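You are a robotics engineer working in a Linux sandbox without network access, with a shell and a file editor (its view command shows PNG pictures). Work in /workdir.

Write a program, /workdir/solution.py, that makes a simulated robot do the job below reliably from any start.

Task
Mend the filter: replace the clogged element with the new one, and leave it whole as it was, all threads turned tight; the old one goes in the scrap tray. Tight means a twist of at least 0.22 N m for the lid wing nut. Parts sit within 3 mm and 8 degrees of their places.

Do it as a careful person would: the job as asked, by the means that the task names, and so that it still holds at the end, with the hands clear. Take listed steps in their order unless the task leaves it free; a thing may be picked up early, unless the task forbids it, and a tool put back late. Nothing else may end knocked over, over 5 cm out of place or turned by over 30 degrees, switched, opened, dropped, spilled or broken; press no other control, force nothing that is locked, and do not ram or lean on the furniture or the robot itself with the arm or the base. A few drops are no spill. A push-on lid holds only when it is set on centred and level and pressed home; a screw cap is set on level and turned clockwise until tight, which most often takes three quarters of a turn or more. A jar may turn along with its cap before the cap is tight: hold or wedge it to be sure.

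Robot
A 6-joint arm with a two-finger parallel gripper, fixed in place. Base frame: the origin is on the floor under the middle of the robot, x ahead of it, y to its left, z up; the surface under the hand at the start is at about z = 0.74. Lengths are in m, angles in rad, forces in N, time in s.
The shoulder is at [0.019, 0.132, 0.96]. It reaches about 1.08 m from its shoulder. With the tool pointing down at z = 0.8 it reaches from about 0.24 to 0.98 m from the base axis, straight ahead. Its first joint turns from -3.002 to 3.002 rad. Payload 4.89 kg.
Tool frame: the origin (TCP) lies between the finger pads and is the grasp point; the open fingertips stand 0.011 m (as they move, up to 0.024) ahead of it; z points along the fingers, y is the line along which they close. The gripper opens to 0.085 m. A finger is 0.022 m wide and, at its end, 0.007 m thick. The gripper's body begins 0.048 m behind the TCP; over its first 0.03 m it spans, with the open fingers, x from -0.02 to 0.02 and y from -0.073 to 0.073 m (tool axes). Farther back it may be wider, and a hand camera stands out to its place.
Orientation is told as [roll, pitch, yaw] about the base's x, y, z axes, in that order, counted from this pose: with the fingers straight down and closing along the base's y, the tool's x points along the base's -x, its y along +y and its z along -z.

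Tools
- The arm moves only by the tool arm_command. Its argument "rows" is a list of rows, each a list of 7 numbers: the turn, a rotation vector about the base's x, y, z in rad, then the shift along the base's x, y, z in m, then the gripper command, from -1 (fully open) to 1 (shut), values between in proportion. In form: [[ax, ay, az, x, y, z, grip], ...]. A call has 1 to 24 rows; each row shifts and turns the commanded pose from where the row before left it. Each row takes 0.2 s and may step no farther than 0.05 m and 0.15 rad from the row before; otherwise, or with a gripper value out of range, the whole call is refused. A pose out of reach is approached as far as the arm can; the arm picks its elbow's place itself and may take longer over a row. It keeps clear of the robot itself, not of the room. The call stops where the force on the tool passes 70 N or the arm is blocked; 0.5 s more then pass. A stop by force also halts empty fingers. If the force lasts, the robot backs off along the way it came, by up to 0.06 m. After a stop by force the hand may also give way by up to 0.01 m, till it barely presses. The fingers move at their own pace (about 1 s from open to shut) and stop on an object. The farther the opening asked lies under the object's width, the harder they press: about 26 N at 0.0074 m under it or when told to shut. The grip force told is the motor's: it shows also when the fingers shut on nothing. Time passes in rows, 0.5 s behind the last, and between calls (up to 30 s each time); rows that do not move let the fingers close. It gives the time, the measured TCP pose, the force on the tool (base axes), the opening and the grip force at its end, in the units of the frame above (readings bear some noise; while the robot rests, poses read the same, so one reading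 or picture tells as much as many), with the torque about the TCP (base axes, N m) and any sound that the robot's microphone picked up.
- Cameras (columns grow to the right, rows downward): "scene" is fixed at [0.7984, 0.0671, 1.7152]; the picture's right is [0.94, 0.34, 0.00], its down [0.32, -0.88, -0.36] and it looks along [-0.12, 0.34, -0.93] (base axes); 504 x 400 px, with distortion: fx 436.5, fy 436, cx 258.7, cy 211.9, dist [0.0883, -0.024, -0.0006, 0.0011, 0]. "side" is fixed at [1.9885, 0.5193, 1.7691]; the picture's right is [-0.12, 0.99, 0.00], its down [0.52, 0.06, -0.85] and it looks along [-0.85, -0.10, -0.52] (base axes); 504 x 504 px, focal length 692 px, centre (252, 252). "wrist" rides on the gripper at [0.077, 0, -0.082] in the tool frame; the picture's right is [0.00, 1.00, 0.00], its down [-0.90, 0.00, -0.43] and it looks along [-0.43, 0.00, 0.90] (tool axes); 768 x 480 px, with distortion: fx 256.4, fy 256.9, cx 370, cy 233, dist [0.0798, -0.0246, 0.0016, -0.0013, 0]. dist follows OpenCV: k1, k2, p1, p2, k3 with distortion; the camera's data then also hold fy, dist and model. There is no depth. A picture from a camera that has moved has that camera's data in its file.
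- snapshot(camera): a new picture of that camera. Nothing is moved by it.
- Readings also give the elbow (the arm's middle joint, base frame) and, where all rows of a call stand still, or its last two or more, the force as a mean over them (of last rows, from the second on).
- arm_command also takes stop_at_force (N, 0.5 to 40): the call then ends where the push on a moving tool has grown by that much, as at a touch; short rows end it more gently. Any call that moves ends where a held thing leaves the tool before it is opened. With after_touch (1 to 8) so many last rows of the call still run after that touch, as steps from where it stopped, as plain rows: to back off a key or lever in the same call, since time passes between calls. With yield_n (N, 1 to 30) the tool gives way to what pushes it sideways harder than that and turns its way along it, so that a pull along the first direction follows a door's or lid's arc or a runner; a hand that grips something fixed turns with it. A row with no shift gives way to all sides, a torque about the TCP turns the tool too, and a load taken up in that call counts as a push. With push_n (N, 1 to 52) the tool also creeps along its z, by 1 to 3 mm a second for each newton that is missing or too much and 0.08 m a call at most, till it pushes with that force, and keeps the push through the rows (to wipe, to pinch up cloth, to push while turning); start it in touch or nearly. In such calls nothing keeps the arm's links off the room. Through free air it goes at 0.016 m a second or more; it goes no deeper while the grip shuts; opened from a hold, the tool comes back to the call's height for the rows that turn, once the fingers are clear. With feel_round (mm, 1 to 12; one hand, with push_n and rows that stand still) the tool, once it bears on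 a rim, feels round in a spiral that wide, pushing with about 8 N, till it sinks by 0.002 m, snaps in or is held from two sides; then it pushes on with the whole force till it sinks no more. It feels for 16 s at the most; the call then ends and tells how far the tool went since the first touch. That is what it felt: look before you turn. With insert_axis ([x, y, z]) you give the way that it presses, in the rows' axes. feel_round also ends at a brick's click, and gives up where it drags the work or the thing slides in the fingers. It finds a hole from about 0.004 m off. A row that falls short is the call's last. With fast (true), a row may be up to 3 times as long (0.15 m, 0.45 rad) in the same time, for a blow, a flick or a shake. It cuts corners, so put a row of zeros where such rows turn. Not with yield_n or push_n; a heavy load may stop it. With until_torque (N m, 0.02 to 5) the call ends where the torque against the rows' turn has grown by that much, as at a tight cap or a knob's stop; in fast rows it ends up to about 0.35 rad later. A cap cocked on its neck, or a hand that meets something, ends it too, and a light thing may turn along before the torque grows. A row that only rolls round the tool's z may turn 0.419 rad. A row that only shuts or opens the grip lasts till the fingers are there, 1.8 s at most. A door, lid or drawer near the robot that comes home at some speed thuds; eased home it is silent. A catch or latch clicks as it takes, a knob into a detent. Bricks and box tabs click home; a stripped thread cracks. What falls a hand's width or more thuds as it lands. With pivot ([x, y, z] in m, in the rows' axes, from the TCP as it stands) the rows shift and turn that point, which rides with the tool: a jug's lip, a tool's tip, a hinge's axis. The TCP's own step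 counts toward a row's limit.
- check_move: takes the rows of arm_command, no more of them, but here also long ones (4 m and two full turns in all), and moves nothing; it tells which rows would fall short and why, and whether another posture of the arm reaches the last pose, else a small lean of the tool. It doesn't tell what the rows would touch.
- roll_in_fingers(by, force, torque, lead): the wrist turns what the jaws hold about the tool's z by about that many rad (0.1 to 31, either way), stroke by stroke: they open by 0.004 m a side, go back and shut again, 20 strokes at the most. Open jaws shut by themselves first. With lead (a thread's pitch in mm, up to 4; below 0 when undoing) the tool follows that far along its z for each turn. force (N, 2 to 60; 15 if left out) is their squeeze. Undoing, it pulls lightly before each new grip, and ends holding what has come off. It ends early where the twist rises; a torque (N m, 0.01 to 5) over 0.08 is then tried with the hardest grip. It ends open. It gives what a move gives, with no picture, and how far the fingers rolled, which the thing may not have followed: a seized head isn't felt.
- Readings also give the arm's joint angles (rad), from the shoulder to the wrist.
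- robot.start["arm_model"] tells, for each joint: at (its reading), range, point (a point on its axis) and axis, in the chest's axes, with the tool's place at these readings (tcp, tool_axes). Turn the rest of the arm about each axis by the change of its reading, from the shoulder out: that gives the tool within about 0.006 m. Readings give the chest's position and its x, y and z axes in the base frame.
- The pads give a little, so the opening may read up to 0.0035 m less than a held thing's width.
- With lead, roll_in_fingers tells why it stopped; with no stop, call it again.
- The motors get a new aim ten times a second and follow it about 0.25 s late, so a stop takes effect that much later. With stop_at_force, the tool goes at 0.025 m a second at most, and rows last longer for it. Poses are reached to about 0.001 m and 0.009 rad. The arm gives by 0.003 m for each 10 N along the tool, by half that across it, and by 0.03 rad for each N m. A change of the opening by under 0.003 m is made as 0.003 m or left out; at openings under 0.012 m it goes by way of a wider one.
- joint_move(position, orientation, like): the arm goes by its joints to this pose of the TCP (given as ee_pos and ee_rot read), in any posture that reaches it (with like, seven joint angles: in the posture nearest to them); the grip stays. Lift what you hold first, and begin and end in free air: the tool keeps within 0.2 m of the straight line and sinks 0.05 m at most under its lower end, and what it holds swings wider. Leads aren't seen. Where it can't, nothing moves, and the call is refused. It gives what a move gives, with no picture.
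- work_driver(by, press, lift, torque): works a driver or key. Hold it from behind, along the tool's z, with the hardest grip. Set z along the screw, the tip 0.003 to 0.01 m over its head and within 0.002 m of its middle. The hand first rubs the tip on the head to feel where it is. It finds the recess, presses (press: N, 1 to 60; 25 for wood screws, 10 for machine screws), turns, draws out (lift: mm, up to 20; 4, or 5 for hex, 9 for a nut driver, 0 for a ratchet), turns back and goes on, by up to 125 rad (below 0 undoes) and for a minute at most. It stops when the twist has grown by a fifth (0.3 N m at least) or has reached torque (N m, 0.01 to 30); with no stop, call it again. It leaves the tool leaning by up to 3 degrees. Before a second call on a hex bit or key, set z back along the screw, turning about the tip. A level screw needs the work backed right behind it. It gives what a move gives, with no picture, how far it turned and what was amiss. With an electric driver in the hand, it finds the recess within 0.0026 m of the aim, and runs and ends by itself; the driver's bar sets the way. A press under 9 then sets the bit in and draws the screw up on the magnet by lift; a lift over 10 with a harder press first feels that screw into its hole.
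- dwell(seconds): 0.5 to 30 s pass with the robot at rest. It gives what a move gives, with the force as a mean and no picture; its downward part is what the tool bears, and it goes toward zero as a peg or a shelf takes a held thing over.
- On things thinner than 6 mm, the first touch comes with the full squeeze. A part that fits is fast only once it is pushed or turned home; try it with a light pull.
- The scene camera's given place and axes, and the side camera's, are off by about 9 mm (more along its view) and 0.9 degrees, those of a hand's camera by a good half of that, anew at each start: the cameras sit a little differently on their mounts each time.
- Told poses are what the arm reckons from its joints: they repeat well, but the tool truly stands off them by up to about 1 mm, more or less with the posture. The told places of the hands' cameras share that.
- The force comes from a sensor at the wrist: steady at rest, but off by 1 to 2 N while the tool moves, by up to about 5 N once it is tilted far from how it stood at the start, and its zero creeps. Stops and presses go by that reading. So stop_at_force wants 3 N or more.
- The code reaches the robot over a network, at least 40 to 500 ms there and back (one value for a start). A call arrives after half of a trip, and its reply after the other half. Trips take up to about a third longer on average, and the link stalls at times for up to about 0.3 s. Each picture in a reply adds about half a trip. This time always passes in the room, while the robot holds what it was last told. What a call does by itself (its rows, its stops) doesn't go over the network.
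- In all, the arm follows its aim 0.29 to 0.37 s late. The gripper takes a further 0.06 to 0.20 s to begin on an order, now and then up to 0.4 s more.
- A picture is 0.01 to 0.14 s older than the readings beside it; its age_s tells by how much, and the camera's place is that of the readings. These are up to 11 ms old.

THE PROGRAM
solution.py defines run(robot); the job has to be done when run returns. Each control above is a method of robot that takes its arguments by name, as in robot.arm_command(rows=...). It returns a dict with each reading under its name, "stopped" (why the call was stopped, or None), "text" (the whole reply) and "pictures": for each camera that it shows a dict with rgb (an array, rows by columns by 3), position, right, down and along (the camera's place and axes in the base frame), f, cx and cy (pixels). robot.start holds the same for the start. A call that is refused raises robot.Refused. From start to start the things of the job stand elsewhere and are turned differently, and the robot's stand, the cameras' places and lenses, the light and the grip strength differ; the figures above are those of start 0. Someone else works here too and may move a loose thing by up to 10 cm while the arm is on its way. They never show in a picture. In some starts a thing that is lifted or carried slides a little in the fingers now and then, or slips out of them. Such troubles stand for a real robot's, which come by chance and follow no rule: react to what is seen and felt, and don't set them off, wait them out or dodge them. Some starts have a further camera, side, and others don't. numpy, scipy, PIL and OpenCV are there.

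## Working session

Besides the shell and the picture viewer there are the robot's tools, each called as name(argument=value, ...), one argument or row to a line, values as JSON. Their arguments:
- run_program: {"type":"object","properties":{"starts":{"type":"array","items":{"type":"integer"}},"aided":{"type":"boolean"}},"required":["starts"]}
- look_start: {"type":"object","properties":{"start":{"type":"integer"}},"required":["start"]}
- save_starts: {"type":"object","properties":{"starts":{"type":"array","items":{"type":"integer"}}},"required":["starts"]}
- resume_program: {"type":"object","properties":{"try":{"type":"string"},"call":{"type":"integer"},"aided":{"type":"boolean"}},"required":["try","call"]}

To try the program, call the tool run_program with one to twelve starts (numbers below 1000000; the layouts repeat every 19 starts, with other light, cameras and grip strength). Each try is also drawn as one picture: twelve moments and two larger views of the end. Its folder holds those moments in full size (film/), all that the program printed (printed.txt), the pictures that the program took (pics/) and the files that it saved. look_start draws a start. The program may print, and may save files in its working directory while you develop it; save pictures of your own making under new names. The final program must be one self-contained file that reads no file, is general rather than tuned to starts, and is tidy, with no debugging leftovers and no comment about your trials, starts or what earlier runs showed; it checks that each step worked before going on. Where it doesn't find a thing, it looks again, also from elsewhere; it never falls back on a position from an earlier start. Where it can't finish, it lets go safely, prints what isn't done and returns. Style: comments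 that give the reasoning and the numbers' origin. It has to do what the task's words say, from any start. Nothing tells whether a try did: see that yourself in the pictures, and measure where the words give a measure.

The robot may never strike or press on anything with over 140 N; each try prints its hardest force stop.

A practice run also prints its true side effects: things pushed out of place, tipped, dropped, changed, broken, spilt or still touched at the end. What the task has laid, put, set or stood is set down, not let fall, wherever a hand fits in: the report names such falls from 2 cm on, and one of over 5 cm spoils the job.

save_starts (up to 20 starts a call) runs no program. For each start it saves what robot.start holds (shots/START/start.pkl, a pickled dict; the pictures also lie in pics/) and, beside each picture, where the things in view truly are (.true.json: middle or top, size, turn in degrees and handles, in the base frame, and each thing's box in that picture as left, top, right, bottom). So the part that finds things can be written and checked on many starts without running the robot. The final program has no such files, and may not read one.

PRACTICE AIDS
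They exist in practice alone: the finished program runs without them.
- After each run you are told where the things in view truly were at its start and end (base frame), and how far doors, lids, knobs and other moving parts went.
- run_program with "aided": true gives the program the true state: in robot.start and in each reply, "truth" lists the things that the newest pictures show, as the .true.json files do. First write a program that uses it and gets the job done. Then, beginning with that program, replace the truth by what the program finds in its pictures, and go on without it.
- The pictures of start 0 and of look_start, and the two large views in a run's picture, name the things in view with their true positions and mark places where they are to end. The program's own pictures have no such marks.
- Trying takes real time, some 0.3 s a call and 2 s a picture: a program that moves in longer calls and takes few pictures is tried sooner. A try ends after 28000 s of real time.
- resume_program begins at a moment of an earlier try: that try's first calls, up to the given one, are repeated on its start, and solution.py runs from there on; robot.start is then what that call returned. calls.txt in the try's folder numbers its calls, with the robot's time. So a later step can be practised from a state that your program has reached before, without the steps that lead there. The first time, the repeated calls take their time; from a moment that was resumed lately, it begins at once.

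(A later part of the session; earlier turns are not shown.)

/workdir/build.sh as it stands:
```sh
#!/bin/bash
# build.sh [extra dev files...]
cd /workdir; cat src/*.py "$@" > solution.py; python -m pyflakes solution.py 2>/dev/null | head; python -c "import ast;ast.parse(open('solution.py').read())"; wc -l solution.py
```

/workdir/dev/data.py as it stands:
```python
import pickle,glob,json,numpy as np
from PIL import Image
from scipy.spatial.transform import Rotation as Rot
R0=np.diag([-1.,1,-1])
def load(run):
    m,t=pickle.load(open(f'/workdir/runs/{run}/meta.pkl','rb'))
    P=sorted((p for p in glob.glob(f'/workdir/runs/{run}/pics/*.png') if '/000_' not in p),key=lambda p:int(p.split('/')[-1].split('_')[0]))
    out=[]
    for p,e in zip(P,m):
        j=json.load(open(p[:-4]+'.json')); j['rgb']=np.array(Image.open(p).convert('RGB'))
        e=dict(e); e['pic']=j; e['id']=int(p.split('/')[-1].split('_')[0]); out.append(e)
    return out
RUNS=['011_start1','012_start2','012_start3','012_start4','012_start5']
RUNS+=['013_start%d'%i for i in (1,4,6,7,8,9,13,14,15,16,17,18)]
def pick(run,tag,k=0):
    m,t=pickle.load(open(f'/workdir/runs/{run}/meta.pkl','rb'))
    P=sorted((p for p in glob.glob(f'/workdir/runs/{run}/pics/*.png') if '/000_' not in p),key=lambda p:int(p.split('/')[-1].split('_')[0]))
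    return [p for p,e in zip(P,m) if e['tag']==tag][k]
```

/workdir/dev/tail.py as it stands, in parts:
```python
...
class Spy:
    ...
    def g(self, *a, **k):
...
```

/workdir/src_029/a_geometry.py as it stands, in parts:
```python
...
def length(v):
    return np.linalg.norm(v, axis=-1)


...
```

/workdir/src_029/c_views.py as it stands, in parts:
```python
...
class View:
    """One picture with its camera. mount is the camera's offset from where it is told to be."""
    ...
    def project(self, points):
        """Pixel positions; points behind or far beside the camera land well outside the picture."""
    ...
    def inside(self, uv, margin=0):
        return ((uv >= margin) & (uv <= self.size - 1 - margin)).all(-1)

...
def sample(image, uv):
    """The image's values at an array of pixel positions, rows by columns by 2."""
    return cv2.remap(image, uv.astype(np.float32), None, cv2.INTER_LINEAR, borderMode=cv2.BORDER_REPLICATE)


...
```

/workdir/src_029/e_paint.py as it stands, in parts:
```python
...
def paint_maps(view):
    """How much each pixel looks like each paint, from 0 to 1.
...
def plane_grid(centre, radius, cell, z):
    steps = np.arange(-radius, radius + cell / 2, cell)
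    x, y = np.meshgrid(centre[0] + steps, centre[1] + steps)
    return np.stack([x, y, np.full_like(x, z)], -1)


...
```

save_starts(
  starts=[3040,3041,3042,3043,3044,3045,3046,3047,3048,3049,3050,3051,3052,3053,3054,3055,3056,3057,3058,3059],
)

```text
shots/3040: start.pkl, pics/000_scene.true.json, pics/000_wrist.true.json, pics/000_side.true.json
shots/3041: start.pkl, pics/000_scene.true.json, pics/000_wrist.true.json, pics/000_side.true.json
shots/3042: start.pkl, pics/000_scene.true.json, pics/000_wrist.true.json, pics/000_side.true.json
shots/3043: start.pkl, pics/000_scene.true.json, pics/000_wrist.true.json, pics/000_side.true.json
shots/3044: start.pkl, pics/000_scene.true.json, pics/000_wrist.true.json, pics/000_side.true.json
shots/3045: start.pkl, pics/000_scene.true.json, pics/000_wrist.true.json, pics/000_side.true.json
shots/3046: start.pkl, pics/000_scene.true.json, pics/000_wrist.true.json, pics/000_side.true.json
shots/3047: start.pkl, pics/000_scene.true.json, pics/000_wrist.true.json, pics/000_side.true.json
shots/3048: start.pkl, pics/000_scene.true.json, pics/000_wrist.true.json, pics/000_side.true.json
shots/3049: start.pkl, pics/000_scene.true.json, pics/000_wrist.true.json, pics/000_side.true.json
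shots/3050: start.pkl, pics/000_scene.true.json, pics/000_wrist.true.json, pics/000_side.true.json
shots/3051: start.pkl, pics/000_scene.true.json, pics/000_wrist.true.json, pics/000_side.true.json
shots/3052: start.pkl, pics/000_scene.true.json, pics/000_wrist.true.json, pics/000_side.true.json
shots/3053: start.pkl, pics/000_scene.true.json, pics/000_wrist.true.json, pics/000_side.true.json
shots/3054: start.pkl, pics/000_scene.true.json, pics/000_wrist.true.json, pics/000_side.true.json
shots/3055: start.pkl, pics/000_scene.true.json, pics/000_wrist.true.json, pics/000_side.true.json
shots/3056: start.pkl, pics/000_scene.true.json, pics/000_wrist.true.json, pics/000_side.true.json
shots/3057: start.pkl, pics/000_scene.true.json, pics/000_wrist.true.json, pics/000_side.true.json
shots/3058: start.pkl, pics/000_scene.true.json, pics/000_wrist.true.json, pics/000_side.true.json
shots/3059: start.pkl, pics/000_scene.true.json, pics/000_wrist.true.json, pics/000_side.true.json
```

```bash
cd /workdir && cat > dev/t61.py <<'EOF'
from mod import *
import json
from PIL import Image
R=[]
for d in sorted(glob.glob('/workdir/shots/*')):
    S=pickle.load(open(d+'/start.pkl','rb')); th={}
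    for f in glob.glob(d+'/pics/*.true.json'):
        for t in json.load(open(f))['things']: th.setdefault(t['name'],t)
    if 'filter lid' not in th: continue
    c=np.array(th['filter lid']['centre']); best=0; where=None; area=0
    for name,p in S['pictures'].items():
        v=View(p); g=plane_grid(c,0.3,0.005,0.74); uv=v.project(g)
        m=ndimage.binary_opening(sample(paint_maps(v)['glare'],uv)*v.inside(uv)>0.5,iterations=2)
        if name=='scene' and m.any():
            area=m.sum()*0.25; where=length(g[m][:,:2]-c[:2]).min(); cen=(g[m].mean(0)-c)[:2]
    rgb=np.asarray(S['pictures']['wrist']['rgb'])
    R.append((d.split('/')[-1],area,where,np.median(rgb)))
    if area>10 and where<0.2: print(d.split('/')[-1],'area cm2 %.0f nearest %.2f'%(area,where),cen.round(2),'median %.0f'%np.median(rgb))
print(len(R)); R.sort(key=lambda r:r[3]); print([(r[0],int(r[3])) for r in R[:6]+R[-6:]])
EOF
cd dev && python t61.py
```

```text
1 area cm2 132 nearest 0.15 [ 0.12 -0.19] median 102
1004 area cm2 30 nearest 0.12 [-0.08  0.21] median 94
1008 area cm2 202 nearest 0.19 [-0.04  0.12] median 85
1014 area cm2 170 nearest 0.18 [-0.14  0.23] median 70
1016 area cm2 20 nearest 0.16 [-0.07  0.23] median 102
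1020 area cm2 98 nearest 0.19 [ 0.18 -0.14] median 77
1032 area cm2 16 nearest 0.09 [ 0.12 -0.02] median 123
1035 area cm2 195 nearest 0.16 [ 0.21 -0.07] median 83
1037 area cm2 14 nearest 0.18 [0.2 0. ] median 94
18 area cm2 60 nearest 0.17 [-0.05  0.22] median 79
3001 area cm2 53 nearest 0.11 [0.05 0.08] median 80
3005 area cm2 165 nearest 0.12 [-0.09  0.19] median 115
3013 area cm2 261 nearest 0.14 [-0.14  0.18] median 101
3014 area cm2 12 nearest 0.17 [ 0.19 -0.06] median 101
3018 area cm2 122 nearest 0.10 [-0.13  0.15] median 108
3024 area cm2 90 nearest 0.08 [-0.09  0.21] median 77
3027 area cm2 36 nearest 0.08 [-0.    0.14] median 60
3030 area cm2 55 nearest 0.18 [-0.04  0.22] median 114
3032 area cm2 110 nearest 0.18 [ 0.17 -0.14] median 77
3040 area cm2 19 nearest 0.19 [0.21 0.06] median 76
3047 area cm2 177 nearest 0.15 [-0.15  0.21] median 78
3051 area cm2 290 nearest 0.16 [-0.17  0.18] median 100
3055 area cm2 212 nearest 0.09 [ 0.01 -0.18] median 103
9 area cm2 66 nearest 0.19 [ 0.01 -0.25] median 99
119
[('3038', 57), ('3006', 59), ('3044', 59), ('3026', 60), ('3027', 60), ('1033', 64), ('3005', 115), ('1010', 116), ('3028', 117), ('3042', 119), ('1032', 123), ('3059', 133)]
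```

```bash
cd /workdir && python - <<'EOF'
from PIL import Image, ImageDraw
S=[3001,3005,3013,3014,3018,3024,3027,3032,3055,3038,3059,3040]
im=Image.new('RGB',(4*378,3*300))
for k,s in enumerate(S):
    a=Image.open(f'shots/{s}/pics/000_scene.png').convert('RGB').resize((378,300)); ImageDraw.Draw(a).text((5,5),str(s),fill='yellow'); im.paste(a,((k%4)*378,(k//4)*300))
im.save('c.png')
EOF
./build.sh dev/tail.py
```

```text
1933 solution.py
```

View /workdir/c.png

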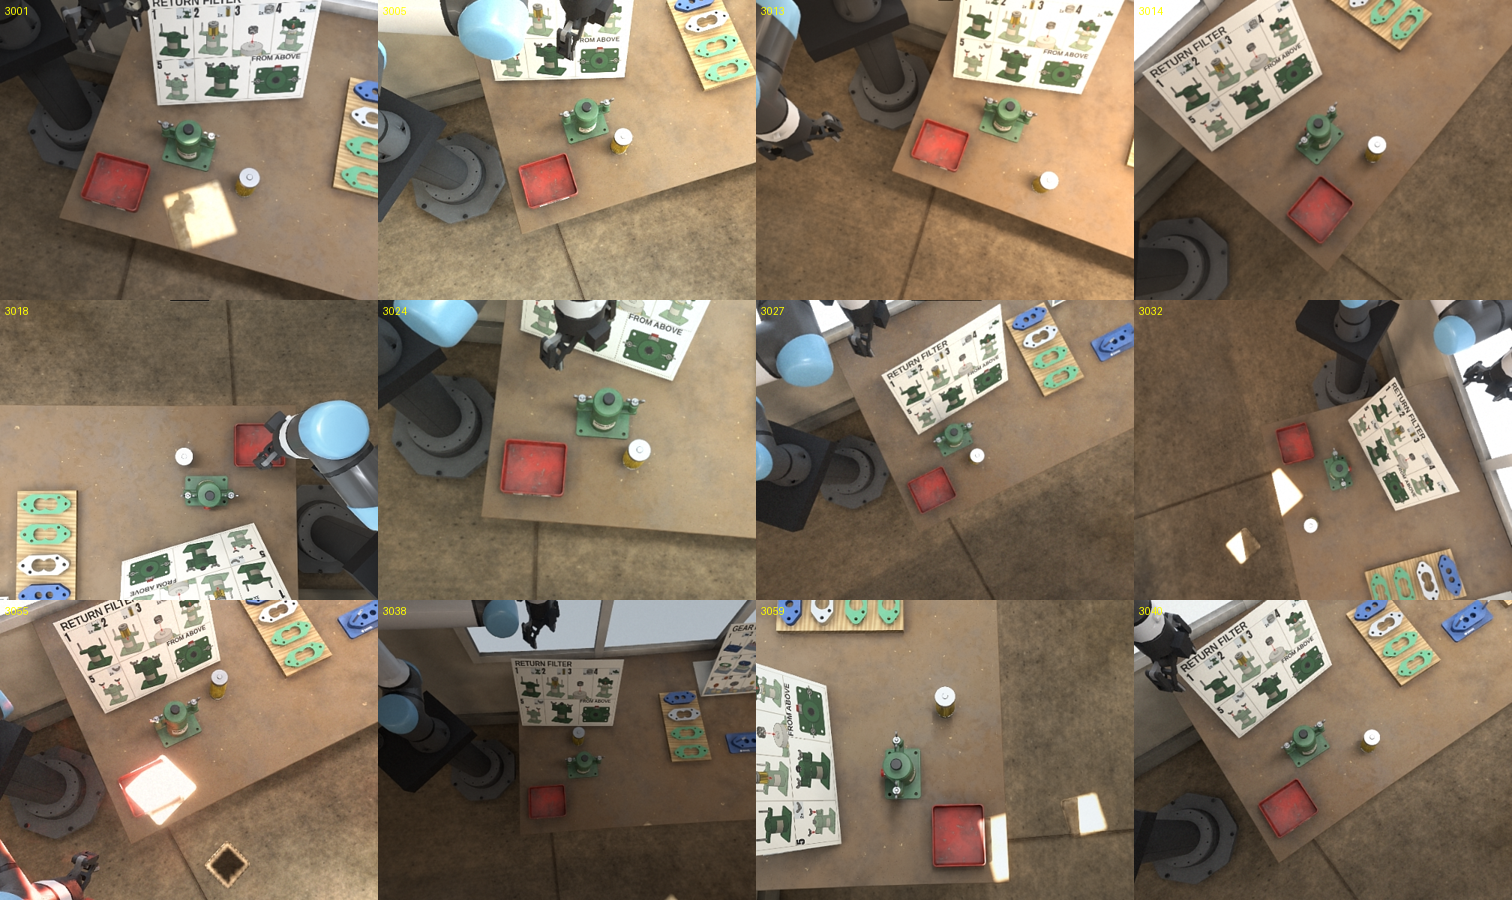

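```bash
cd /workdir && ls && ls src dev && wc -l src/*.py solution.py && cat build.sh
```

```text
aided.py
aided2.py
build.sh
c.png
c2.png
crop.py
dev
exp.py
lib.py
m1.png
m2.png
pics
runs
shots
solution.py
src
src_022
src_024
src_026
src_028
src_029
start0
tab.py
tr.py
dev:
ba.py
cal_011_start1.pkl
cal_012_start2.pkl
cal_012_start3.pkl
cal_012_start4.pkl
cal_012_start5.pkl
cal_013_start1.pkl
cal_013_start13.pkl
cal_013_start14.pkl
cal_013_start15.pkl
cal_013_start16.pkl
cal_013_start17.pkl
cal_013_start18.pkl
cal_013_start4.pkl
cal_013_start6.pkl
cal_013_start7.pkl
cal_013_start8.pkl
cal_013_start9.pkl
check.py
data.py
e1.py
e2.py
e3.py
e4.py
e5.py
e6.py
e7.py
e8.py
exp_tight.py
exp_tight2.py
mod.py
mont.py
new.py
o0.txt
o1.txt
resid.py
sub.py
sum.sh
t1.py
t10.py
t11.py
t12.py
t13.py
t2.py
t20.py
t21.py
t22.py
t23.py
t24.py
t25.py
t26.py
t3.py
t30.py
t31.py
t32.py
t33.py
t34.py
t4.py
t40.py
t41.py
t42.py
t43.py
t44.py
t45.py
t46.py
t5.py
t50.py
t51.py
t52.py
t53.py
t54.py
t55.py
t56.py
t57.py
t58.py
t6.py
t60.py
t61.py
t7.py
t8.py
t9.py
tail.py
top.sh
topple.py
tw.py

src:
a_geometry.py
b_shapes.py
c_views.py
d_fit.py
e_paint.py
f_search.py
g_arm.py
h_scene.py
i_handler.py
j_job.py
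   172 src/a_geometry.py
    67 src/b_shapes.py
   101 src/c_views.py
    71 src/d_fit.py
   106 src/e_paint.py
   206 src/f_search.py
   204 src/g_arm.py
   129 src/h_scene.py
   452 src/i_handler.py
   317 src/j_job.py
  1933 solution.py
  3758 total
#!/bin/bash
# build.sh [extra dev files...]
cd /workdir; cat src/*.py "$@" > solution.py; python -m pyflakes solution.py 2>/dev/null | head; python -c "import ast;ast.parse(open('solution.py').read())"; wc -l solution.py
```

```bash
cd /workdir && for f in src/*.py; do echo "#### $f"; wc -c $f; done; cat dev/tail.py; cat dev/sum.sh
```

```text
#### src/a_geometry.py
6426 src/a_geometry.py
#### src/b_shapes.py
3546 src/b_shapes.py
#### src/c_views.py
5097 src/c_views.py
#### src/d_fit.py
3923 src/d_fit.py
#### src/e_paint.py
5571 src/e_paint.py
#### src/f_search.py
11383 src/f_search.py
#### src/g_arm.py
9802 src/g_arm.py
#### src/h_scene.py
5920 src/h_scene.py
#### src/i_handler.py
24562 src/i_handler.py
#### src/j_job.py
15621 src/j_job.py


# ============================================================================= development logging
import functools, pickle, time, traceback
np.set_printoptions(precision=1, suppress=True, linewidth=250)
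class DEV:
    log = None; n = 0; depth = 0; truth = []; job = None; t = 0; meta = []; last = {}
def say(*a):
    print('%3d %4.0f' % (DEV.n, DEV.t), ' ' * DEV.depth, *a, file=DEV.log, flush=True)
TRUE_NAMES = {'housing': 'filter housing', 'lid': 'filter lid', 'wing nut': 'lid wing nut', 'spring': 'filter spring', 'scrap tray': 'scrap tray', 'new element': 'new element', 'clogged element': 'clogged element'}
def versus(part, T=None):
    T = part.T if T is None else T
    m = part.kind.middle(T)
    L = [t for t in DEV.truth if t['name'] == TRUE_NAMES[part.kind.name]]
    if not L: return ''
    t = min(L, key=lambda t: length(t['centre'] - m)); c = np.array(t['centre'])
    if part.kind.name == 'housing': c = c - carry(pose(turn=np.radians(t['yaw']) * Z), [0, .0028, 0])
    return 'err %s yaw %.1f tilt %s' % ((m - c) * 1000, np.degrees(wrap(heading(T[:3, 0]) - np.radians(t['yaw']), PI)) if part.kind.period else 0, t['tilt'])
class Spy:
    def __init__(s, robot):
        s.r = robot; s.Refused = robot.Refused; s.start = robot.start; DEV.truth = robot.start.get('truth') or []
    def arm_command(s, **k):
        r = s.r.arm_command(**k); DEV.n += 1; DEV.t = r['time']; DEV.last = r
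        rows = np.array(k['rows']); opt = {a: b for a, b in k.items() if a != 'rows'}
        extra = [x[:150] for x in r['text'].split('\n') if x.split(':')[0] not in ('time','ee_pos','ee_rot','contact_force','moment','width','grasp_force','joint angles','elbow','chest position','chest axes',"joints allow a turn about the tool's z of",'mean force') and 'as much as' not in x]
        say('  .', len(rows), 'd', rows[:, 3:6].sum(0) * 1000, 'r %.2f' % rows[:, 2].sum(), opt or '', '->', np.array(r['ee_pos']) * 1000, 'w %.1f' % (r['width'] * 1000), 'F', np.array(r['contact_force']), 'Mz %.2f q6 %.2f' % (r['moment'][2], r['joint angles'][6]), *extra)
        return r
    def snapshot(s, **k):
        r = s.r.snapshot(**k); DEV.n += 1; DEV.truth = r.get('truth') or []
        l = DEV.last or s.start
        DEV.meta.append(dict(n=DEV.n, cam=k['camera'], truth=DEV.truth, stack=[f.name for f in traceback.extract_stack()], held=DEV.job.held and (DEV.job.held.kind.name, DEV.job.held.local.copy()), **{a: l[a] for a in ('ee_pos', 'ee_rot', 'width')}))
        return r
def traced(cls, name):
    f = getattr(cls, name)
    @functools.wraps(f)
    def g(self, *a, **k):
        say('>', name, *[x.kind.name for x in a if isinstance(x, Part)]); DEV.depth += 1; t = time.process_time()
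        try: r = f(self, *a, **k)
        except (Setback, Unfinished) as e:
            if not hasattr(e, 'told'): e.told = 1; say('!!', type(e).__name__, e)
            raise
        finally: DEV.depth -= 1
        if name == 'choose_grip' and r[1]: say('= cost %.2f' % r[0], 'opening %.0f' % (r[1].opening * 1000), 'working', r[1].working, 'cpu %.1f' % (time.process_time() - t))
        if name == 'choose_spot': say('= spot', carry(inverse(self.housing.T), r[:3, 3]) * 1000, 'cpu %.1f' % (time.process_time() - t))
        if name in ('take', 'let_go', 'survey', 'find'): 
            pickle.dump({k: v for k, v in vars(self).items() if k != 'arm'} | {'mount': self.arm.mount}, open('/dev/null', 'wb')) if 0 else None
        return r
    setattr(cls, name, g)
for _n in 'find reach pick fetch park set_down insert let_go choose_spot'.split(): traced(Handler, _n)
for _n in 'survey unscrew screw_on tighten take_off scrap fit fit_lid recover withdraw leave'.split(): traced(Job, _n)
_fit = fit_edges
def fit_edges(shape, T, views, others, slack, axes=np.eye(3), reach=6):
    r = _fit(shape, T, views, others, slack, axes, reach); DEV.fit = r; return r
_colour = Scene.colour
def colour(self, part, T, view):
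    DEV.colour = _colour(self, part, T, view); 
    if traceback.extract_stack()[-2].name == 'reach': say('colour at grip %.2f' % DEV.colour)
    return DEV.colour
Scene.colour = colour
_measure = Scene.measure
def measure(self, part, views, spins=None):
    r = _measure(self, part, views, spins)
    if traceback.extract_stack()[-2].name == "sightings": say("sighting", part.kind.name, "seated" if part.on else "loose", r[0][:3, 3] * 1000, "%.2f" % r[1], versus(part, r[0]))
    return r
Scene.measure = measure
_track = Scene.track
def track(self, part, views, spins=None):
    b = part.T; DEV.colour = 0; r = _track(self, part, views, spins)
    say('track' if r else 'TRACK FAILED', part.kind.name, len(views), 'pic', len(DEV.meta), 's %.2f c %.2f' % (DEV.fit[1], DEV.colour), 'moved', (DEV.fit[0] - b)[:3, 3] * 1000, '%.1f' % np.degrees(turn_between(b, DEV.fit[0])[2]), versus(part)); return r
Scene.track = track
_cands = Scene.candidates
def candidates(self, part, views, places, propped=False):
    t = time.process_time(); r = _cands(self, part, views, places, propped)
    say('candidates', 'PROPPED' * propped, part.kind.name, [(T[:3, 3] * 1000, '%.0f' % np.degrees(np.arccos(min(T[2, 2], 1))), versus(part, T)) for T in r[:3]], 'cpu %.1f' % (time.process_time() - t)); return r
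Scene.candidates = candidates
_look = Handler.look
def look(self):
    b = self.held and self.held.T; v = _look(self)
    if self.held:
        T, s = DEV.fit; R = self.arm.T[:3, :3]; k = self.held.kind
        say('inhand', k.name, 'pic', len(DEV.meta), 's %.2f' % s, (k.middle(T) - k.middle(b)) @ R * 1000, np.degrees(turn_between(b, T) @ R), 'working' if self.grip.working else 'NOT WORKING', versus(self.held))
    return v
Handler.look = look
_grip = Handler.choose_grip
def choose_grip(self, part, grips, wrist=None, blocked=()):
    t = time.process_time(); r = _grip(self, part, grips, wrist, blocked)
    if part in self.scene.parts: say('grip', *(('working' if r.working else 'raising' if r.raising else 'exact' if r.exact else 'ROUGH', 'width %.0f opening %.0f' % (r.width * 1000, r.opening * 1000), 'lean %.0f' % np.degrees(length(lean_and_yaw(part.T @ r.tool)[0]))) if r else ('NONE',)), 'cpu %.1f' % (time.process_time() - t))
    return r
Handler.choose_grip = choose_grip
def state_of(job):
    names = dict(housing=job.housing, lid=job.lid, spring=job.spring, old=job.old, new=job.new, tray=job.tray, nut0=job.nuts[0], nut1=job.nuts[1])
    return dict(n=DEV.n, z=job.scene.z, mount=job.arm.mount, leaflet=[tuple(s) for s in job.scene.leaflet], parts={k: (p.T, p.on is job.housing) for k, p in names.items()}, opening=job.arm.opening)
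_attempt = Job.attempt
def attempt(self, step):
    r = _attempt(self, step); DEV.states.append(state_of(self)); say('STEP DONE', len(DEV.states))
    if len(DEV.states) == 1: pickle.dump(({k: (v.astype(np.float32) if k != 'z' else v) for k, v in vars(self.bench).items()}, DEV.start['arm_model'], {k: DEV.start[k] for k in ('chest position', 'chest axes')}), open('bench.pkl', 'wb'))
    return r
Job.attempt = attempt
_init = Job.__init__
def init(self, robot): _init(self, robot); DEV.job = self
Job.__init__ = init
_run = run
def run(robot):
    DEV.log = open('log.txt', 'w'); DEV.n = DEV.depth = 0; DEV.meta = []; DEV.states = []; DEV.start = robot.start; DEV.last = {}
    try: _run(Spy(robot))
    except Exception:
        say(traceback.format_exc()); print(traceback.format_exc()[-600:])
    finally: pickle.dump((DEV.meta, DEV.states), open('meta.pkl', 'wb'))
#!/bin/bash
# sum.sh RUNPREFIX : short report of each try
for d in /workdir/runs/$1*; do echo "== $(basename $d) steps $(grep -c 'STEP DONE' $d/log.txt) t $(tail -1 $d/log.txt | awk '{print $2}')"; grep -h '!!\|TRACK FAILED\|NOT WORKING\|BREAKAWAY\|INJECTED\|feel_round\|Traceback\|Error\|> find\|sound\|crack' $d/log.txt | sed 's/  */ /g; s/-> \[.*Mz/Mz/; s/the commanded pose.*//; s/the tool went since the first touch//; s/{.push_n.: 6, //; s/\. 3 d \[0. 0. 0.\] r 0.00//' | cut -c1-${2:-150}; done
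```

```bash
cd /workdir && ./build.sh dev/tail.py && cat src/h_scene.py src/j_job.py
```

```text
1933 solution.py


# ----------------------------------------------------------------------------- what is where

class Part:
    """A thing of the job. If it is on another part or in the hand, it moves with that."""

    def __init__(self, kind):
        self.kind, self.on, self.local = kind, None, np.eye(4)

    def put(self, T, on=None):
        self.on, self.local = on, T if on is None else inverse(on.T) @ T

    @property
    def T(self):
        return self.local if self.on is None else self.on.T @ self.local

    @property
    def middle(self):
        return self.kind.middle(self.T)

    @property
    def floor(self):
        """The height of what it rests on."""
        return self.T[2, 3] if upright(self.T) else lowest(placed(self.T, self.kind.shape))


def spheres_of(solids, step, radius):
    points = skin(solids, step)
    return np.c_[points, np.full(len(points), radius)]


def moved_spheres(poses, spheres):
    return np.vstack([np.c_[carry(T, spheres[:, :3]), spheres[:, 3]] for T in poses])


def hand_spheres(width):
    """The hand's surface: the fingers finely, the rest coarsely and with 4 mm to spare."""
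    return np.vstack([spheres_of(fingers(width), 6 * MM, 0), spheres_of(knuckles(width) + WRIST, 16 * MM, 4 * MM)])


def gaps(solids, spheres, limit=0.04):
    """Each solid's distance from the nearest of the spheres (x, y, z, radius), up to the limit."""
    found = []
    for s in solids:
        reach = abs(s.frame[:3, :3]) @ s.half + limit
        near = spheres[spheres[:, 2] - spheres[:, 3] < s.frame[2, 3] + reach[2]]
        near = near[(abs(near[:, :3] - s.frame[:3, 3]) < reach + near[:, 3:]).all(1)]
        found.append((distance([s], near[:, :3]) - near[:, 3]).min(initial=limit))
    return np.array(found + [limit])


def crowding(solids, spheres):
    """0 if the spheres have 15 mm of room all round, more as they have less, endless if they touch."""
    room = gaps(solids, spheres)
    return np.inf if room.min() < 0.5 * MM else (np.maximum(1 - room / (15 * MM), 0) ** 2).sum()


class Scene:
    """What is known of the bench and the things on it. A part that is held or lost isn't listed."""

    def __init__(self):
        self.z, self.parts, self.leaflet = BENCH_HEIGHT, [], []

    def add(self, part, T, on=None):
        self.drop(part)
        self.parts.append(part)
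        part.put(T, on)

    def drop(self, part):
        self.parts = [other for other in self.parts if other is not part]

    def solids(self, without=None):
        kept = [part for part in self.parts if part is not without]
        return self.leaflet + [s for part in kept if part.on is None or part.on in kept
                               for s in placed(part.T, part.kind.shape)]

    def whole(self, part):
        """The part's kind, with what sits on it. That has play of its own, so its edges don't count."""
        paints = {s.paint for s in part.kind.shape}
        riders = [s._replace(sharp=False, paint=s.paint if s.paint in paints else 'any')
                  for other in self.parts if other.on is part for s in placed(other.local, other.kind.shape)]
        return part.kind._replace(shape=part.kind.shape + riders)

    def colour(self, part, T, view):
        shape = self.whole(part).shape
        return match(view, clue_maps(view, shape, self.solids(part))[0], placed(T, shape), 2 * MM)[0]

    def dazzled(self, part, view):
        """Whether glare washes out a third or more of a part's place in a picture."""
        uv = view.project(skin(placed(part.T, part.kind.shape), 5 * MM))
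        return (sample(paint_maps(view)['glare'], uv[None]) * view.inside(uv)).mean() > 0.3

    def measure(self, part, views, spins=None):
        """The part's pose as the pictures show it, a few mm from where it is thought to be, and how surely.

        A part that is there has a third or more of its edges borne out, bare bench a quarter at most.
        Its colour has to agree too, except in a seat, where too little of it may show.
        """
        shape, others = self.whole(part).shape, self.solids(part)
        slack = (part.kind.play,) * 2 + RESTING[2:] if part.on else RESTING
        fits = [fit_edges(shape, turned(part.T, spin * Z, part.middle), views, others, slack)
                for spin in (part.kind.spins() if spins is None else spins)]
        T, support = fit_edges(shape, max(fits, key=lambda fit: fit[1])[0], views, others, slack)
        there = support > 0.3 and (bool(part.on) or any(support + self.colour(part, T, view) > 0.65 for view in views))
        return part.kind.levelled(T, part.T), support * there

    def track(self, part, views, spins=None):
        """Whether the pictures show the part where it is thought to be; if so, its pose is set right."""
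        T, sureness = self.measure(part, views, spins)
        if sureness:
            part.put(T, part.on)
        return sureness > 0

    def candidates(self, part, views, places, propped=False):
        """Likely poses of a part, the best first. places are (centre, radius, height) to look in.

        A part in plain view scores 1.1 or more for colour and edges together; 0.8 allows for glare and shade.
        """
        kind, others = self.whole(part), self.solids(part)
        found = [(colour + support, T) for place in places
                 for T, colour, support in search(kind, views, others, *place, propped)
                 if colour + support > 0.8 and distance(others, skin(placed(T, kind.shape), 0.01)).min() > -3 * MM]
        poses = []
        for _, T in sorted(found, key=lambda f: -f[0]):
            if all(length(carry(T, Z * kind.height) - carry(U, Z * kind.height)) > 6 * MM for U in poses):
                poses.append(T)
        # Of the two ways round that look alike, the one it had before keeps its riders where they are.
        return [T @ pose(turn=kind.period * Z) if upright(T) and T[:3, 0] @ part.T[:3, 0] < 0 else T for T in poses]


# ----------------------------------------------------------------------------- the job

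class Job(Handler):
    """The steps of the leaflet: nuts, lid, spring and element off, the new element in, and back again."""
    # Views as (height over the bench, turn, pitch). The high ones clear anything on the bench. The
    # turns and pitches differ widely, because only that tells the camera's place on the hand.
    HIGH_VIEWS = (0.36, 0, 0), (0.34, -1.2, 0.4), (0.36, -2.4, 0), (0.34, -1.2, -0.3), (0.34, 0.4, 0.4), \
        (0.36, 1.5, 0), (0.34, 2.4, 0.3)
    LOW_VIEWS = (0.21, 2.4, 0), (0.21, 1.1, 0.3), (0.21, -0.5, 0)
    THREAD = 4.5 * MM       # from where a nut's thread takes down to the lid
    HALF_TURN = 0.5 * MM    # the thread's pitch is 1 mm
    PASSING = 50 * MM       # the opening at which the pads pass round the wings
    WING_PLAY = 0.38        # how far the pads turn on a nut's hub before they bear on its wings
    # Twists in N m. 0.22 is asked for; a nut may hold with only two thirds of the twist put on it, so twice
    # that is aimed at. More is not safe: the filter stands loose, and at about 0.6 it swings round the stud.
    FIRM, TIGHT, SWINGING = 0.3, 0.45, 0.5

    def __init__(self, robot):
        super().__init__(robot)
        self.housing, self.lid, self.spring, self.old, self.new, self.tray = (
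            Part(KINDS[name]) for name in ('housing', 'lid', 'spring', 'old', 'new', 'tray'))
        self.nuts = [Part(KINDS['nut']) for _ in STUDS]

    # ------------------------------------------------------------------------- the first look round

    def survey(self):
        """Finds the filter, the camera's true place, the bench, the leaflet, the tray and the new element.

        The first pictures only tell where to look. Failing them, it looks across the arm's reach.
        """
        arm, scene = self.arm, self.scene
        views = [arm.view(picture) for name, picture in arm.robot.start['pictures'].items() if name != 'side']
        found = search(KINDS['closed'], views, [], arm.T[:3, 3], 0.6, scene.z)
        centres = [T[:3, 3] for T, _, _ in found[:2]] + [arm.T[:3, 3]]
        centres += [0.65 * np.array([np.cos(a), np.sin(a), 0]) for a in (0, 0.7, -0.7)]
        for centre in centres:
            views = [self.look_from(centre, *view) for view in self.HIGH_VIEWS]
            cloud = self.calibrate(views)
            found = search(KINDS['closed'], views, [], centre, 0.5, scene.z)
            # In plain view the filter scores about 0.9 for its colour and 0.5 for its edges.
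            if found and found[0][1] + found[0][2] > 0.95:
                break
        else:
            raise Unfinished('the filter is nowhere to be seen')
        T = found[0][0]
        if length((T[:3, 3] - centre)[:2]) > 0.1:
            views += [self.look_from(T[:3, 3], *view) for view in self.HIGH_VIEWS]
            cloud = self.calibrate(views)
        scene.leaflet = find_leaflet(cloud, T[:3, 3], scene.z)
        scene.add(self.housing, T)
        for part, seat in ((self.old, ELEMENT_SEAT), (self.spring, ELEMENT_SEAT @ SPRING_SEAT), (self.lid, LID_SEAT),
                           *zip(self.nuts, STUDS)):
            scene.add(part, T @ seat, self.housing)
        views += [self.look_from(T[:3, 3], *view) for view in self.LOW_VIEWS]
        self.calibrate(views)
        T, _ = fit_edges(KINDS['closed'].shape, T, views, [], (5 * MM, 5 * MM, 5 * MM, 0.001, 0.001, 0.1))
        # The fit tells the height to about 0.5 mm, so a small difference from the told one means nothing.
        scene.z += (T[2, 3] - scene.z) * (abs(T[2, 3] - scene.z) > 1.5 * MM)
        self.housing.put(pose((*T[:2, 3], scene.z), heading(T[:3, 0]) * Z))
        self.bench = Bench(views, T[:3, 3], scene.z)
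        unseen = [nut for nut in self.nuts if not scene.track(nut, views[-3:], ALL_SPINS)]
        for part in (self.tray, self.new):
            guesses = scene.candidates(part, views, [(T[:3, 3], 0.45, scene.z)])
            scene.add(part, guesses[0] if guesses else self.housing.T)
            if not guesses:
                self.find(part)
        for nut in unseen:
            self.find(nut, any(scene.dazzled(nut, view) for view in views[-3:]))

    def calibrate(self, views):
        self.arm.mount, cloud = calibrate(views)
        for view in views:
            view.mount = self.arm.mount
        return cloud

    def places(self, part, centre):
        """Besides the bench: the tray's floor, the housing's plate, and the top of the lid or element.

        The heights are those of their shapes. Only parts small enough to stay there are looked for.
        """
        housing, tray, z = self.housing.T[:3, 3], self.tray.T[:3, 3], self.scene.z
        more = [(tray, 0.09, z + 4 * MM), (housing, 0.08, z + 8 * MM)] if part.kind.radius < 0.03 else []
        if part.kind.height < 0.03:
            more += [(housing, 0.04, z + (138 if self.lid.on is self.housing else 120) * MM)]
        return super().places(part, centre) + [place for place in more if length((place[0] - centre)[:2]) < 0.2]

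    def seats(self, part):
        taken = [other.local[:3, 3] for other in self.scene.parts if other.on is self.housing]
        if part in self.nuts:
            seats = [shifted(stud, up * self.THREAD * Z) for stud in STUDS for up in (0, 0.5, 1)]
        else:
            seats = {self.lid: [LID_SEAT], self.spring: [ELEMENT_SEAT @ SPRING_SEAT],
                     self.old: [ELEMENT_SEAT], self.new: [ELEMENT_SEAT]}.get(part, [])
        return [(self.housing.T @ seat, self.housing) for seat in seats
                if all(length(seat[:3, 3] - other) > 8 * MM for other in taken)]

    def reserved(self):
        return placed(self.tray.T @ TRAY_FLOOR, self.old.kind.shape) if self.old.on else []

    # ------------------------------------------------------------------------- the wing nuts

    def turn_back(self, by, before, z):
        """Lets go of a nut and turns the open hand back for the next stroke, which is at the height z.

        A hand that was beside the stud's axis has been pulled across it by the half turn since the
        pose before. The axis lies halfway, and the next stroke is made there.
        """
        arm = self.arm
        pulled = (arm.T - before)[:3, 3] * (1, 1, 0)
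        arm.grip(self.PASSING)
        arm.roll(by)
        shift = pulled / 2 + Z * (z - arm.T[2, 3])
        if length(shift) > 0.4 * MM:
            arm.shift(shift)

    def lift_off(self, nut, unloaded):
        """Takes the gripped nut off its stud if the thread has let go of it, and tells whether it has."""
        arm, standing, gripping = self.arm, nut.T, self.arm.T
        arm.shift(3 * MM * Z)
        # Drawn up by 3 mm, a nut that is still on its thread pulls back with about 5 N.
        if arm.lift_force < unloaded - 2.5:
            arm.shift(-3 * MM * Z)
            return False
        # Its wings trail the hand by anything up to WING_PLAY.
        nut.put(turned(arm.T @ inverse(self.grip.tool), -self.WING_PLAY / 2 * Z))
        self.take(nut)
        if not arm.ease(backed(arm.T, 0.012), 6, creep=1):
            arm.go(backed(arm.T, 0.02), GUARDED)
            return True
        # It binds, and would wedge fast if it were pushed back down.
        arm.ease(gripping, 3, creep=1)
        self.scene.add(nut, standing, self.housing)
        self.held = None
        raise Setback('a wing nut binds on its stud')

    def unscrew(self, nut):
        """Undoes a nut by half turns, after each of which its wings stand as they did, and takes it off.

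        From 70 % of the thread's length on, a light pull before each stroke tells whether it is free.
        """
        arm = self.arm
        self.reach(nut, wrist=1.6)      # undoing turns the last joint down, so begin high in its range
        for stroke in range(20):
            unloaded, risen = arm.lift_force, (nut.local - STUDS[0])[2, 3]
            self.squeeze(nut)
            if risen > 0.7 * self.THREAD and self.lift_off(nut, unloaded):
                return
            before, turn = arm.T, PI + 0.8 * self.WING_PLAY * (stroke == 0)
            if arm.roll(turn, 0.3, until_torque=self.SWINGING):
                raise Setback('a wing nut is jammed')
            nut.local[2, 3] += min(self.HALF_TURN, self.THREAD - risen)
            self.turn_back(-turn, before, (nut.T @ self.grip.tool)[2, 3])
        raise Unfinished('a wing nut does not come off')

    def screw_on(self, nut, stud):
        """Sets a nut on its stud and runs it down by half turns until it meets the lid."""
        arm = self.arm
        self.fetch(nut)
        T = self.insert(self.housing, shifted(stud, self.THREAD * Z), wrist=-2.5)
        # From here on the stud holds the nut, and the hand turns about the stud's axis.
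        axis = nut.T[:2, 3]
        self.scene.add(nut, T, self.housing)
        self.held = None
        arm.grip(self.grip.opening)
        arm.go(tool_pose((*axis, (T @ self.grip.tool)[2, 3]), lean_and_yaw(arm.T)[1]))
        # The thread is 8 or 9 half turns long. A nut that is stiff far sooner is cocked; one that never is, isn't on.
        for stroke in range(14):
            self.squeeze(nut)
            if stroke < 2:
                arm.shift(-1 * MM * Z)      # some 2 N, so that the thread takes
            before = arm.T
            if arm.roll(-PI, 0.2, until_torque=0.15) or arm.twist > 0.15:     # running free takes about 0.05 N m
                break
            nut.local[2, 3] = max(nut.local[2, 3] - self.HALF_TURN, stud[2, 3])
            self.turn_back(PI, before, (nut.T @ self.grip.tool)[2, 3])
        else:
            raise Setback('a wing nut did not take its thread')
        if stroke < 5:
            raise Setback('a wing nut stuck on its way down')
        self.tighten(nut, self.housing.T @ stud)

    def tighten(self, nut, seat):
        """Turns the gripped nut on in small steps until it is tight, and lets go of it."""
        arm, twists = self.arm, [0]
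        # Each step adds 0.06 N m. If six bring a firm twist no further, the filter is turning along.
        while twists[-1] < self.TIGHT and sum(twist > self.FIRM for twist in twists) < 6:
            if len(twists) > 40:
                raise Setback('a wing nut does not get tight')
            if arm.joints[5] > arm.linkage.range[5, 1] - 0.2:
                self.turn_back(PI, arm.T, arm.T[2, 3])
                self.squeeze(nut)
            arm.roll(-0.08)
            twists.append(arm.twist)
        T = turned(arm.T @ inverse(self.grip.tool), self.WING_PLAY * Z)
        self.scene.add(nut, turned(seat, Z * turn_between(seat, T)[2]), self.housing)
        arm.grip(self.grip.opening)
        arm.retreat(0.07)
        self.confirm(nut, [self.look()])

    # ------------------------------------------------------------------------- the steps

    def take_off(self, part):
        if part in self.nuts and part.on:
            self.unscrew(part)
        else:
            self.pick(part)
        self.park()

    def scrap(self):
        self.fetch(self.old)
        for _ in range(4):
            _, T = self.choose_spin(self.tray.T @ TRAY_FLOOR, np.arange(0, 2 * PI, PI / 12), self.scene.solids(),
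                                    np.zeros((0, 4)))
            if T is None:
                raise Unfinished('the hand has no room over the scrap tray')
            self.travel([self.over(T, self.HOVER)])
            if self.confirm(self.tray, [self.look()]) and self.set_down(T):
                break
        # The tray's nearer walls are 62 mm from its middle.
        if self.held or abs(carry(inverse(self.tray.T), self.old.middle)[:2]).max() > 0.05:
            raise Setback('the clogged element is not in the scrap tray')

    def fit(self, part, guide, seat):
        self.fetch(part)
        self.let_go(self.insert(guide, seat), self.housing)
        if part.on is not self.housing:
            raise Setback(f'the {part.kind.name} did not stay in its seat')

    def fit_lid(self):
        """The lid hides the spring, and one that slipped may have knocked it off: so look first."""
        if self.lid.on:
            self.take_off(self.lid)
        if self.spring.on:
            self.confirm(self.spring, [self.look_from(self.housing.middle, 0.2, 0)])
        if not self.spring.on:
            self.fit(self.spring, self.new, SPRING_SEAT)
        self.fit(self.lid, self.housing, LID_SEAT)

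    def fit_nut(self, nut, stud):
        if nut.on:
            self.take_off(nut)
        self.screw_on(nut, stud)

    def steps(self):
        first, second = self.nuts
        return [('finding the parts', self.survey),
                ('taking off the first wing nut', lambda: self.take_off(first)),
                ('taking off the second wing nut', lambda: self.take_off(second)),
                ('taking off the lid', lambda: self.take_off(self.lid)),
                ('taking off the spring', lambda: self.take_off(self.spring)),
                ('putting the clogged element in the scrap tray', self.scrap),
                ('fitting the new element', lambda: self.fit(self.new, self.housing, ELEMENT_SEAT)),
                ('fitting the spring', lambda: self.fit(self.spring, self.new, SPRING_SEAT)),
                ('fitting the lid', self.fit_lid),
                ('tightening the first wing nut', lambda: self.fit_nut(first, STUDS[0])),
                ('tightening the second wing nut', lambda: self.fit_nut(second, STUDS[1]))]

    def withdraw(self):
        """Draws the hand back until it, and what it holds, is clear of everything."""
        arm = self.arm
        if self.held and not arm.held_width:
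            self.held.put(self.held.T)
            self.held = None
        if self.grip and not self.held:
            arm.grip(self.grip.opening)
        spheres = np.vstack([hand_spheres(arm.width), self.load_spheres()])
        for by in np.arange(0.03, 0.17, 0.01):
            if gaps(self.scene.solids(), moved_spheres([backed(arm.T, by)], spheres)).min() > self.ROOM:
                break
        arm.retreat(by)

    def recover(self):
        """After a setback: a part still held is stood on the bench, one that was lost is found again."""
        self.withdraw()
        if self.held:
            self.park()
        for part in (self.housing, self.tray, self.lid, self.old, self.new, self.spring, *self.nuts):
            if self.bench and part not in self.scene.parts:
                self.find(part)

    def attempt(self, step):
        """Runs a step, and after each setback puts things in order and begins it again."""
        setback = None
        for _ in range(6):
            try:
                if setback:
                    self.recover()
                return step()
            except Setback as reason:
                setback = reason
        raise Unfinished(setback)

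    def leave(self):
        """Ends with nothing in the hand, and the hand well above the work."""
        try:
            self.withdraw()
            if self.held:
                self.park()
            self.arm.opening = 0.085
            self.look_from(self.arm.T[:3, 3], 0.3, 0)
        except (Setback, Unfinished, self.arm.robot.Refused) as reason:
            print(f'The hand could not be cleared: {reason}.')


def run(robot):
    job = Job(robot)
    steps = job.steps()
    try:
        while steps:
            job.attempt(steps[0][1])
            steps.pop(0)
        print('The filter is mended.')
    except (Unfinished, robot.Refused) as reason:
        print(f'Stopped, because {reason}. Not done: {"; ".join(name for name, _ in steps)}.')
    job.leave()
```

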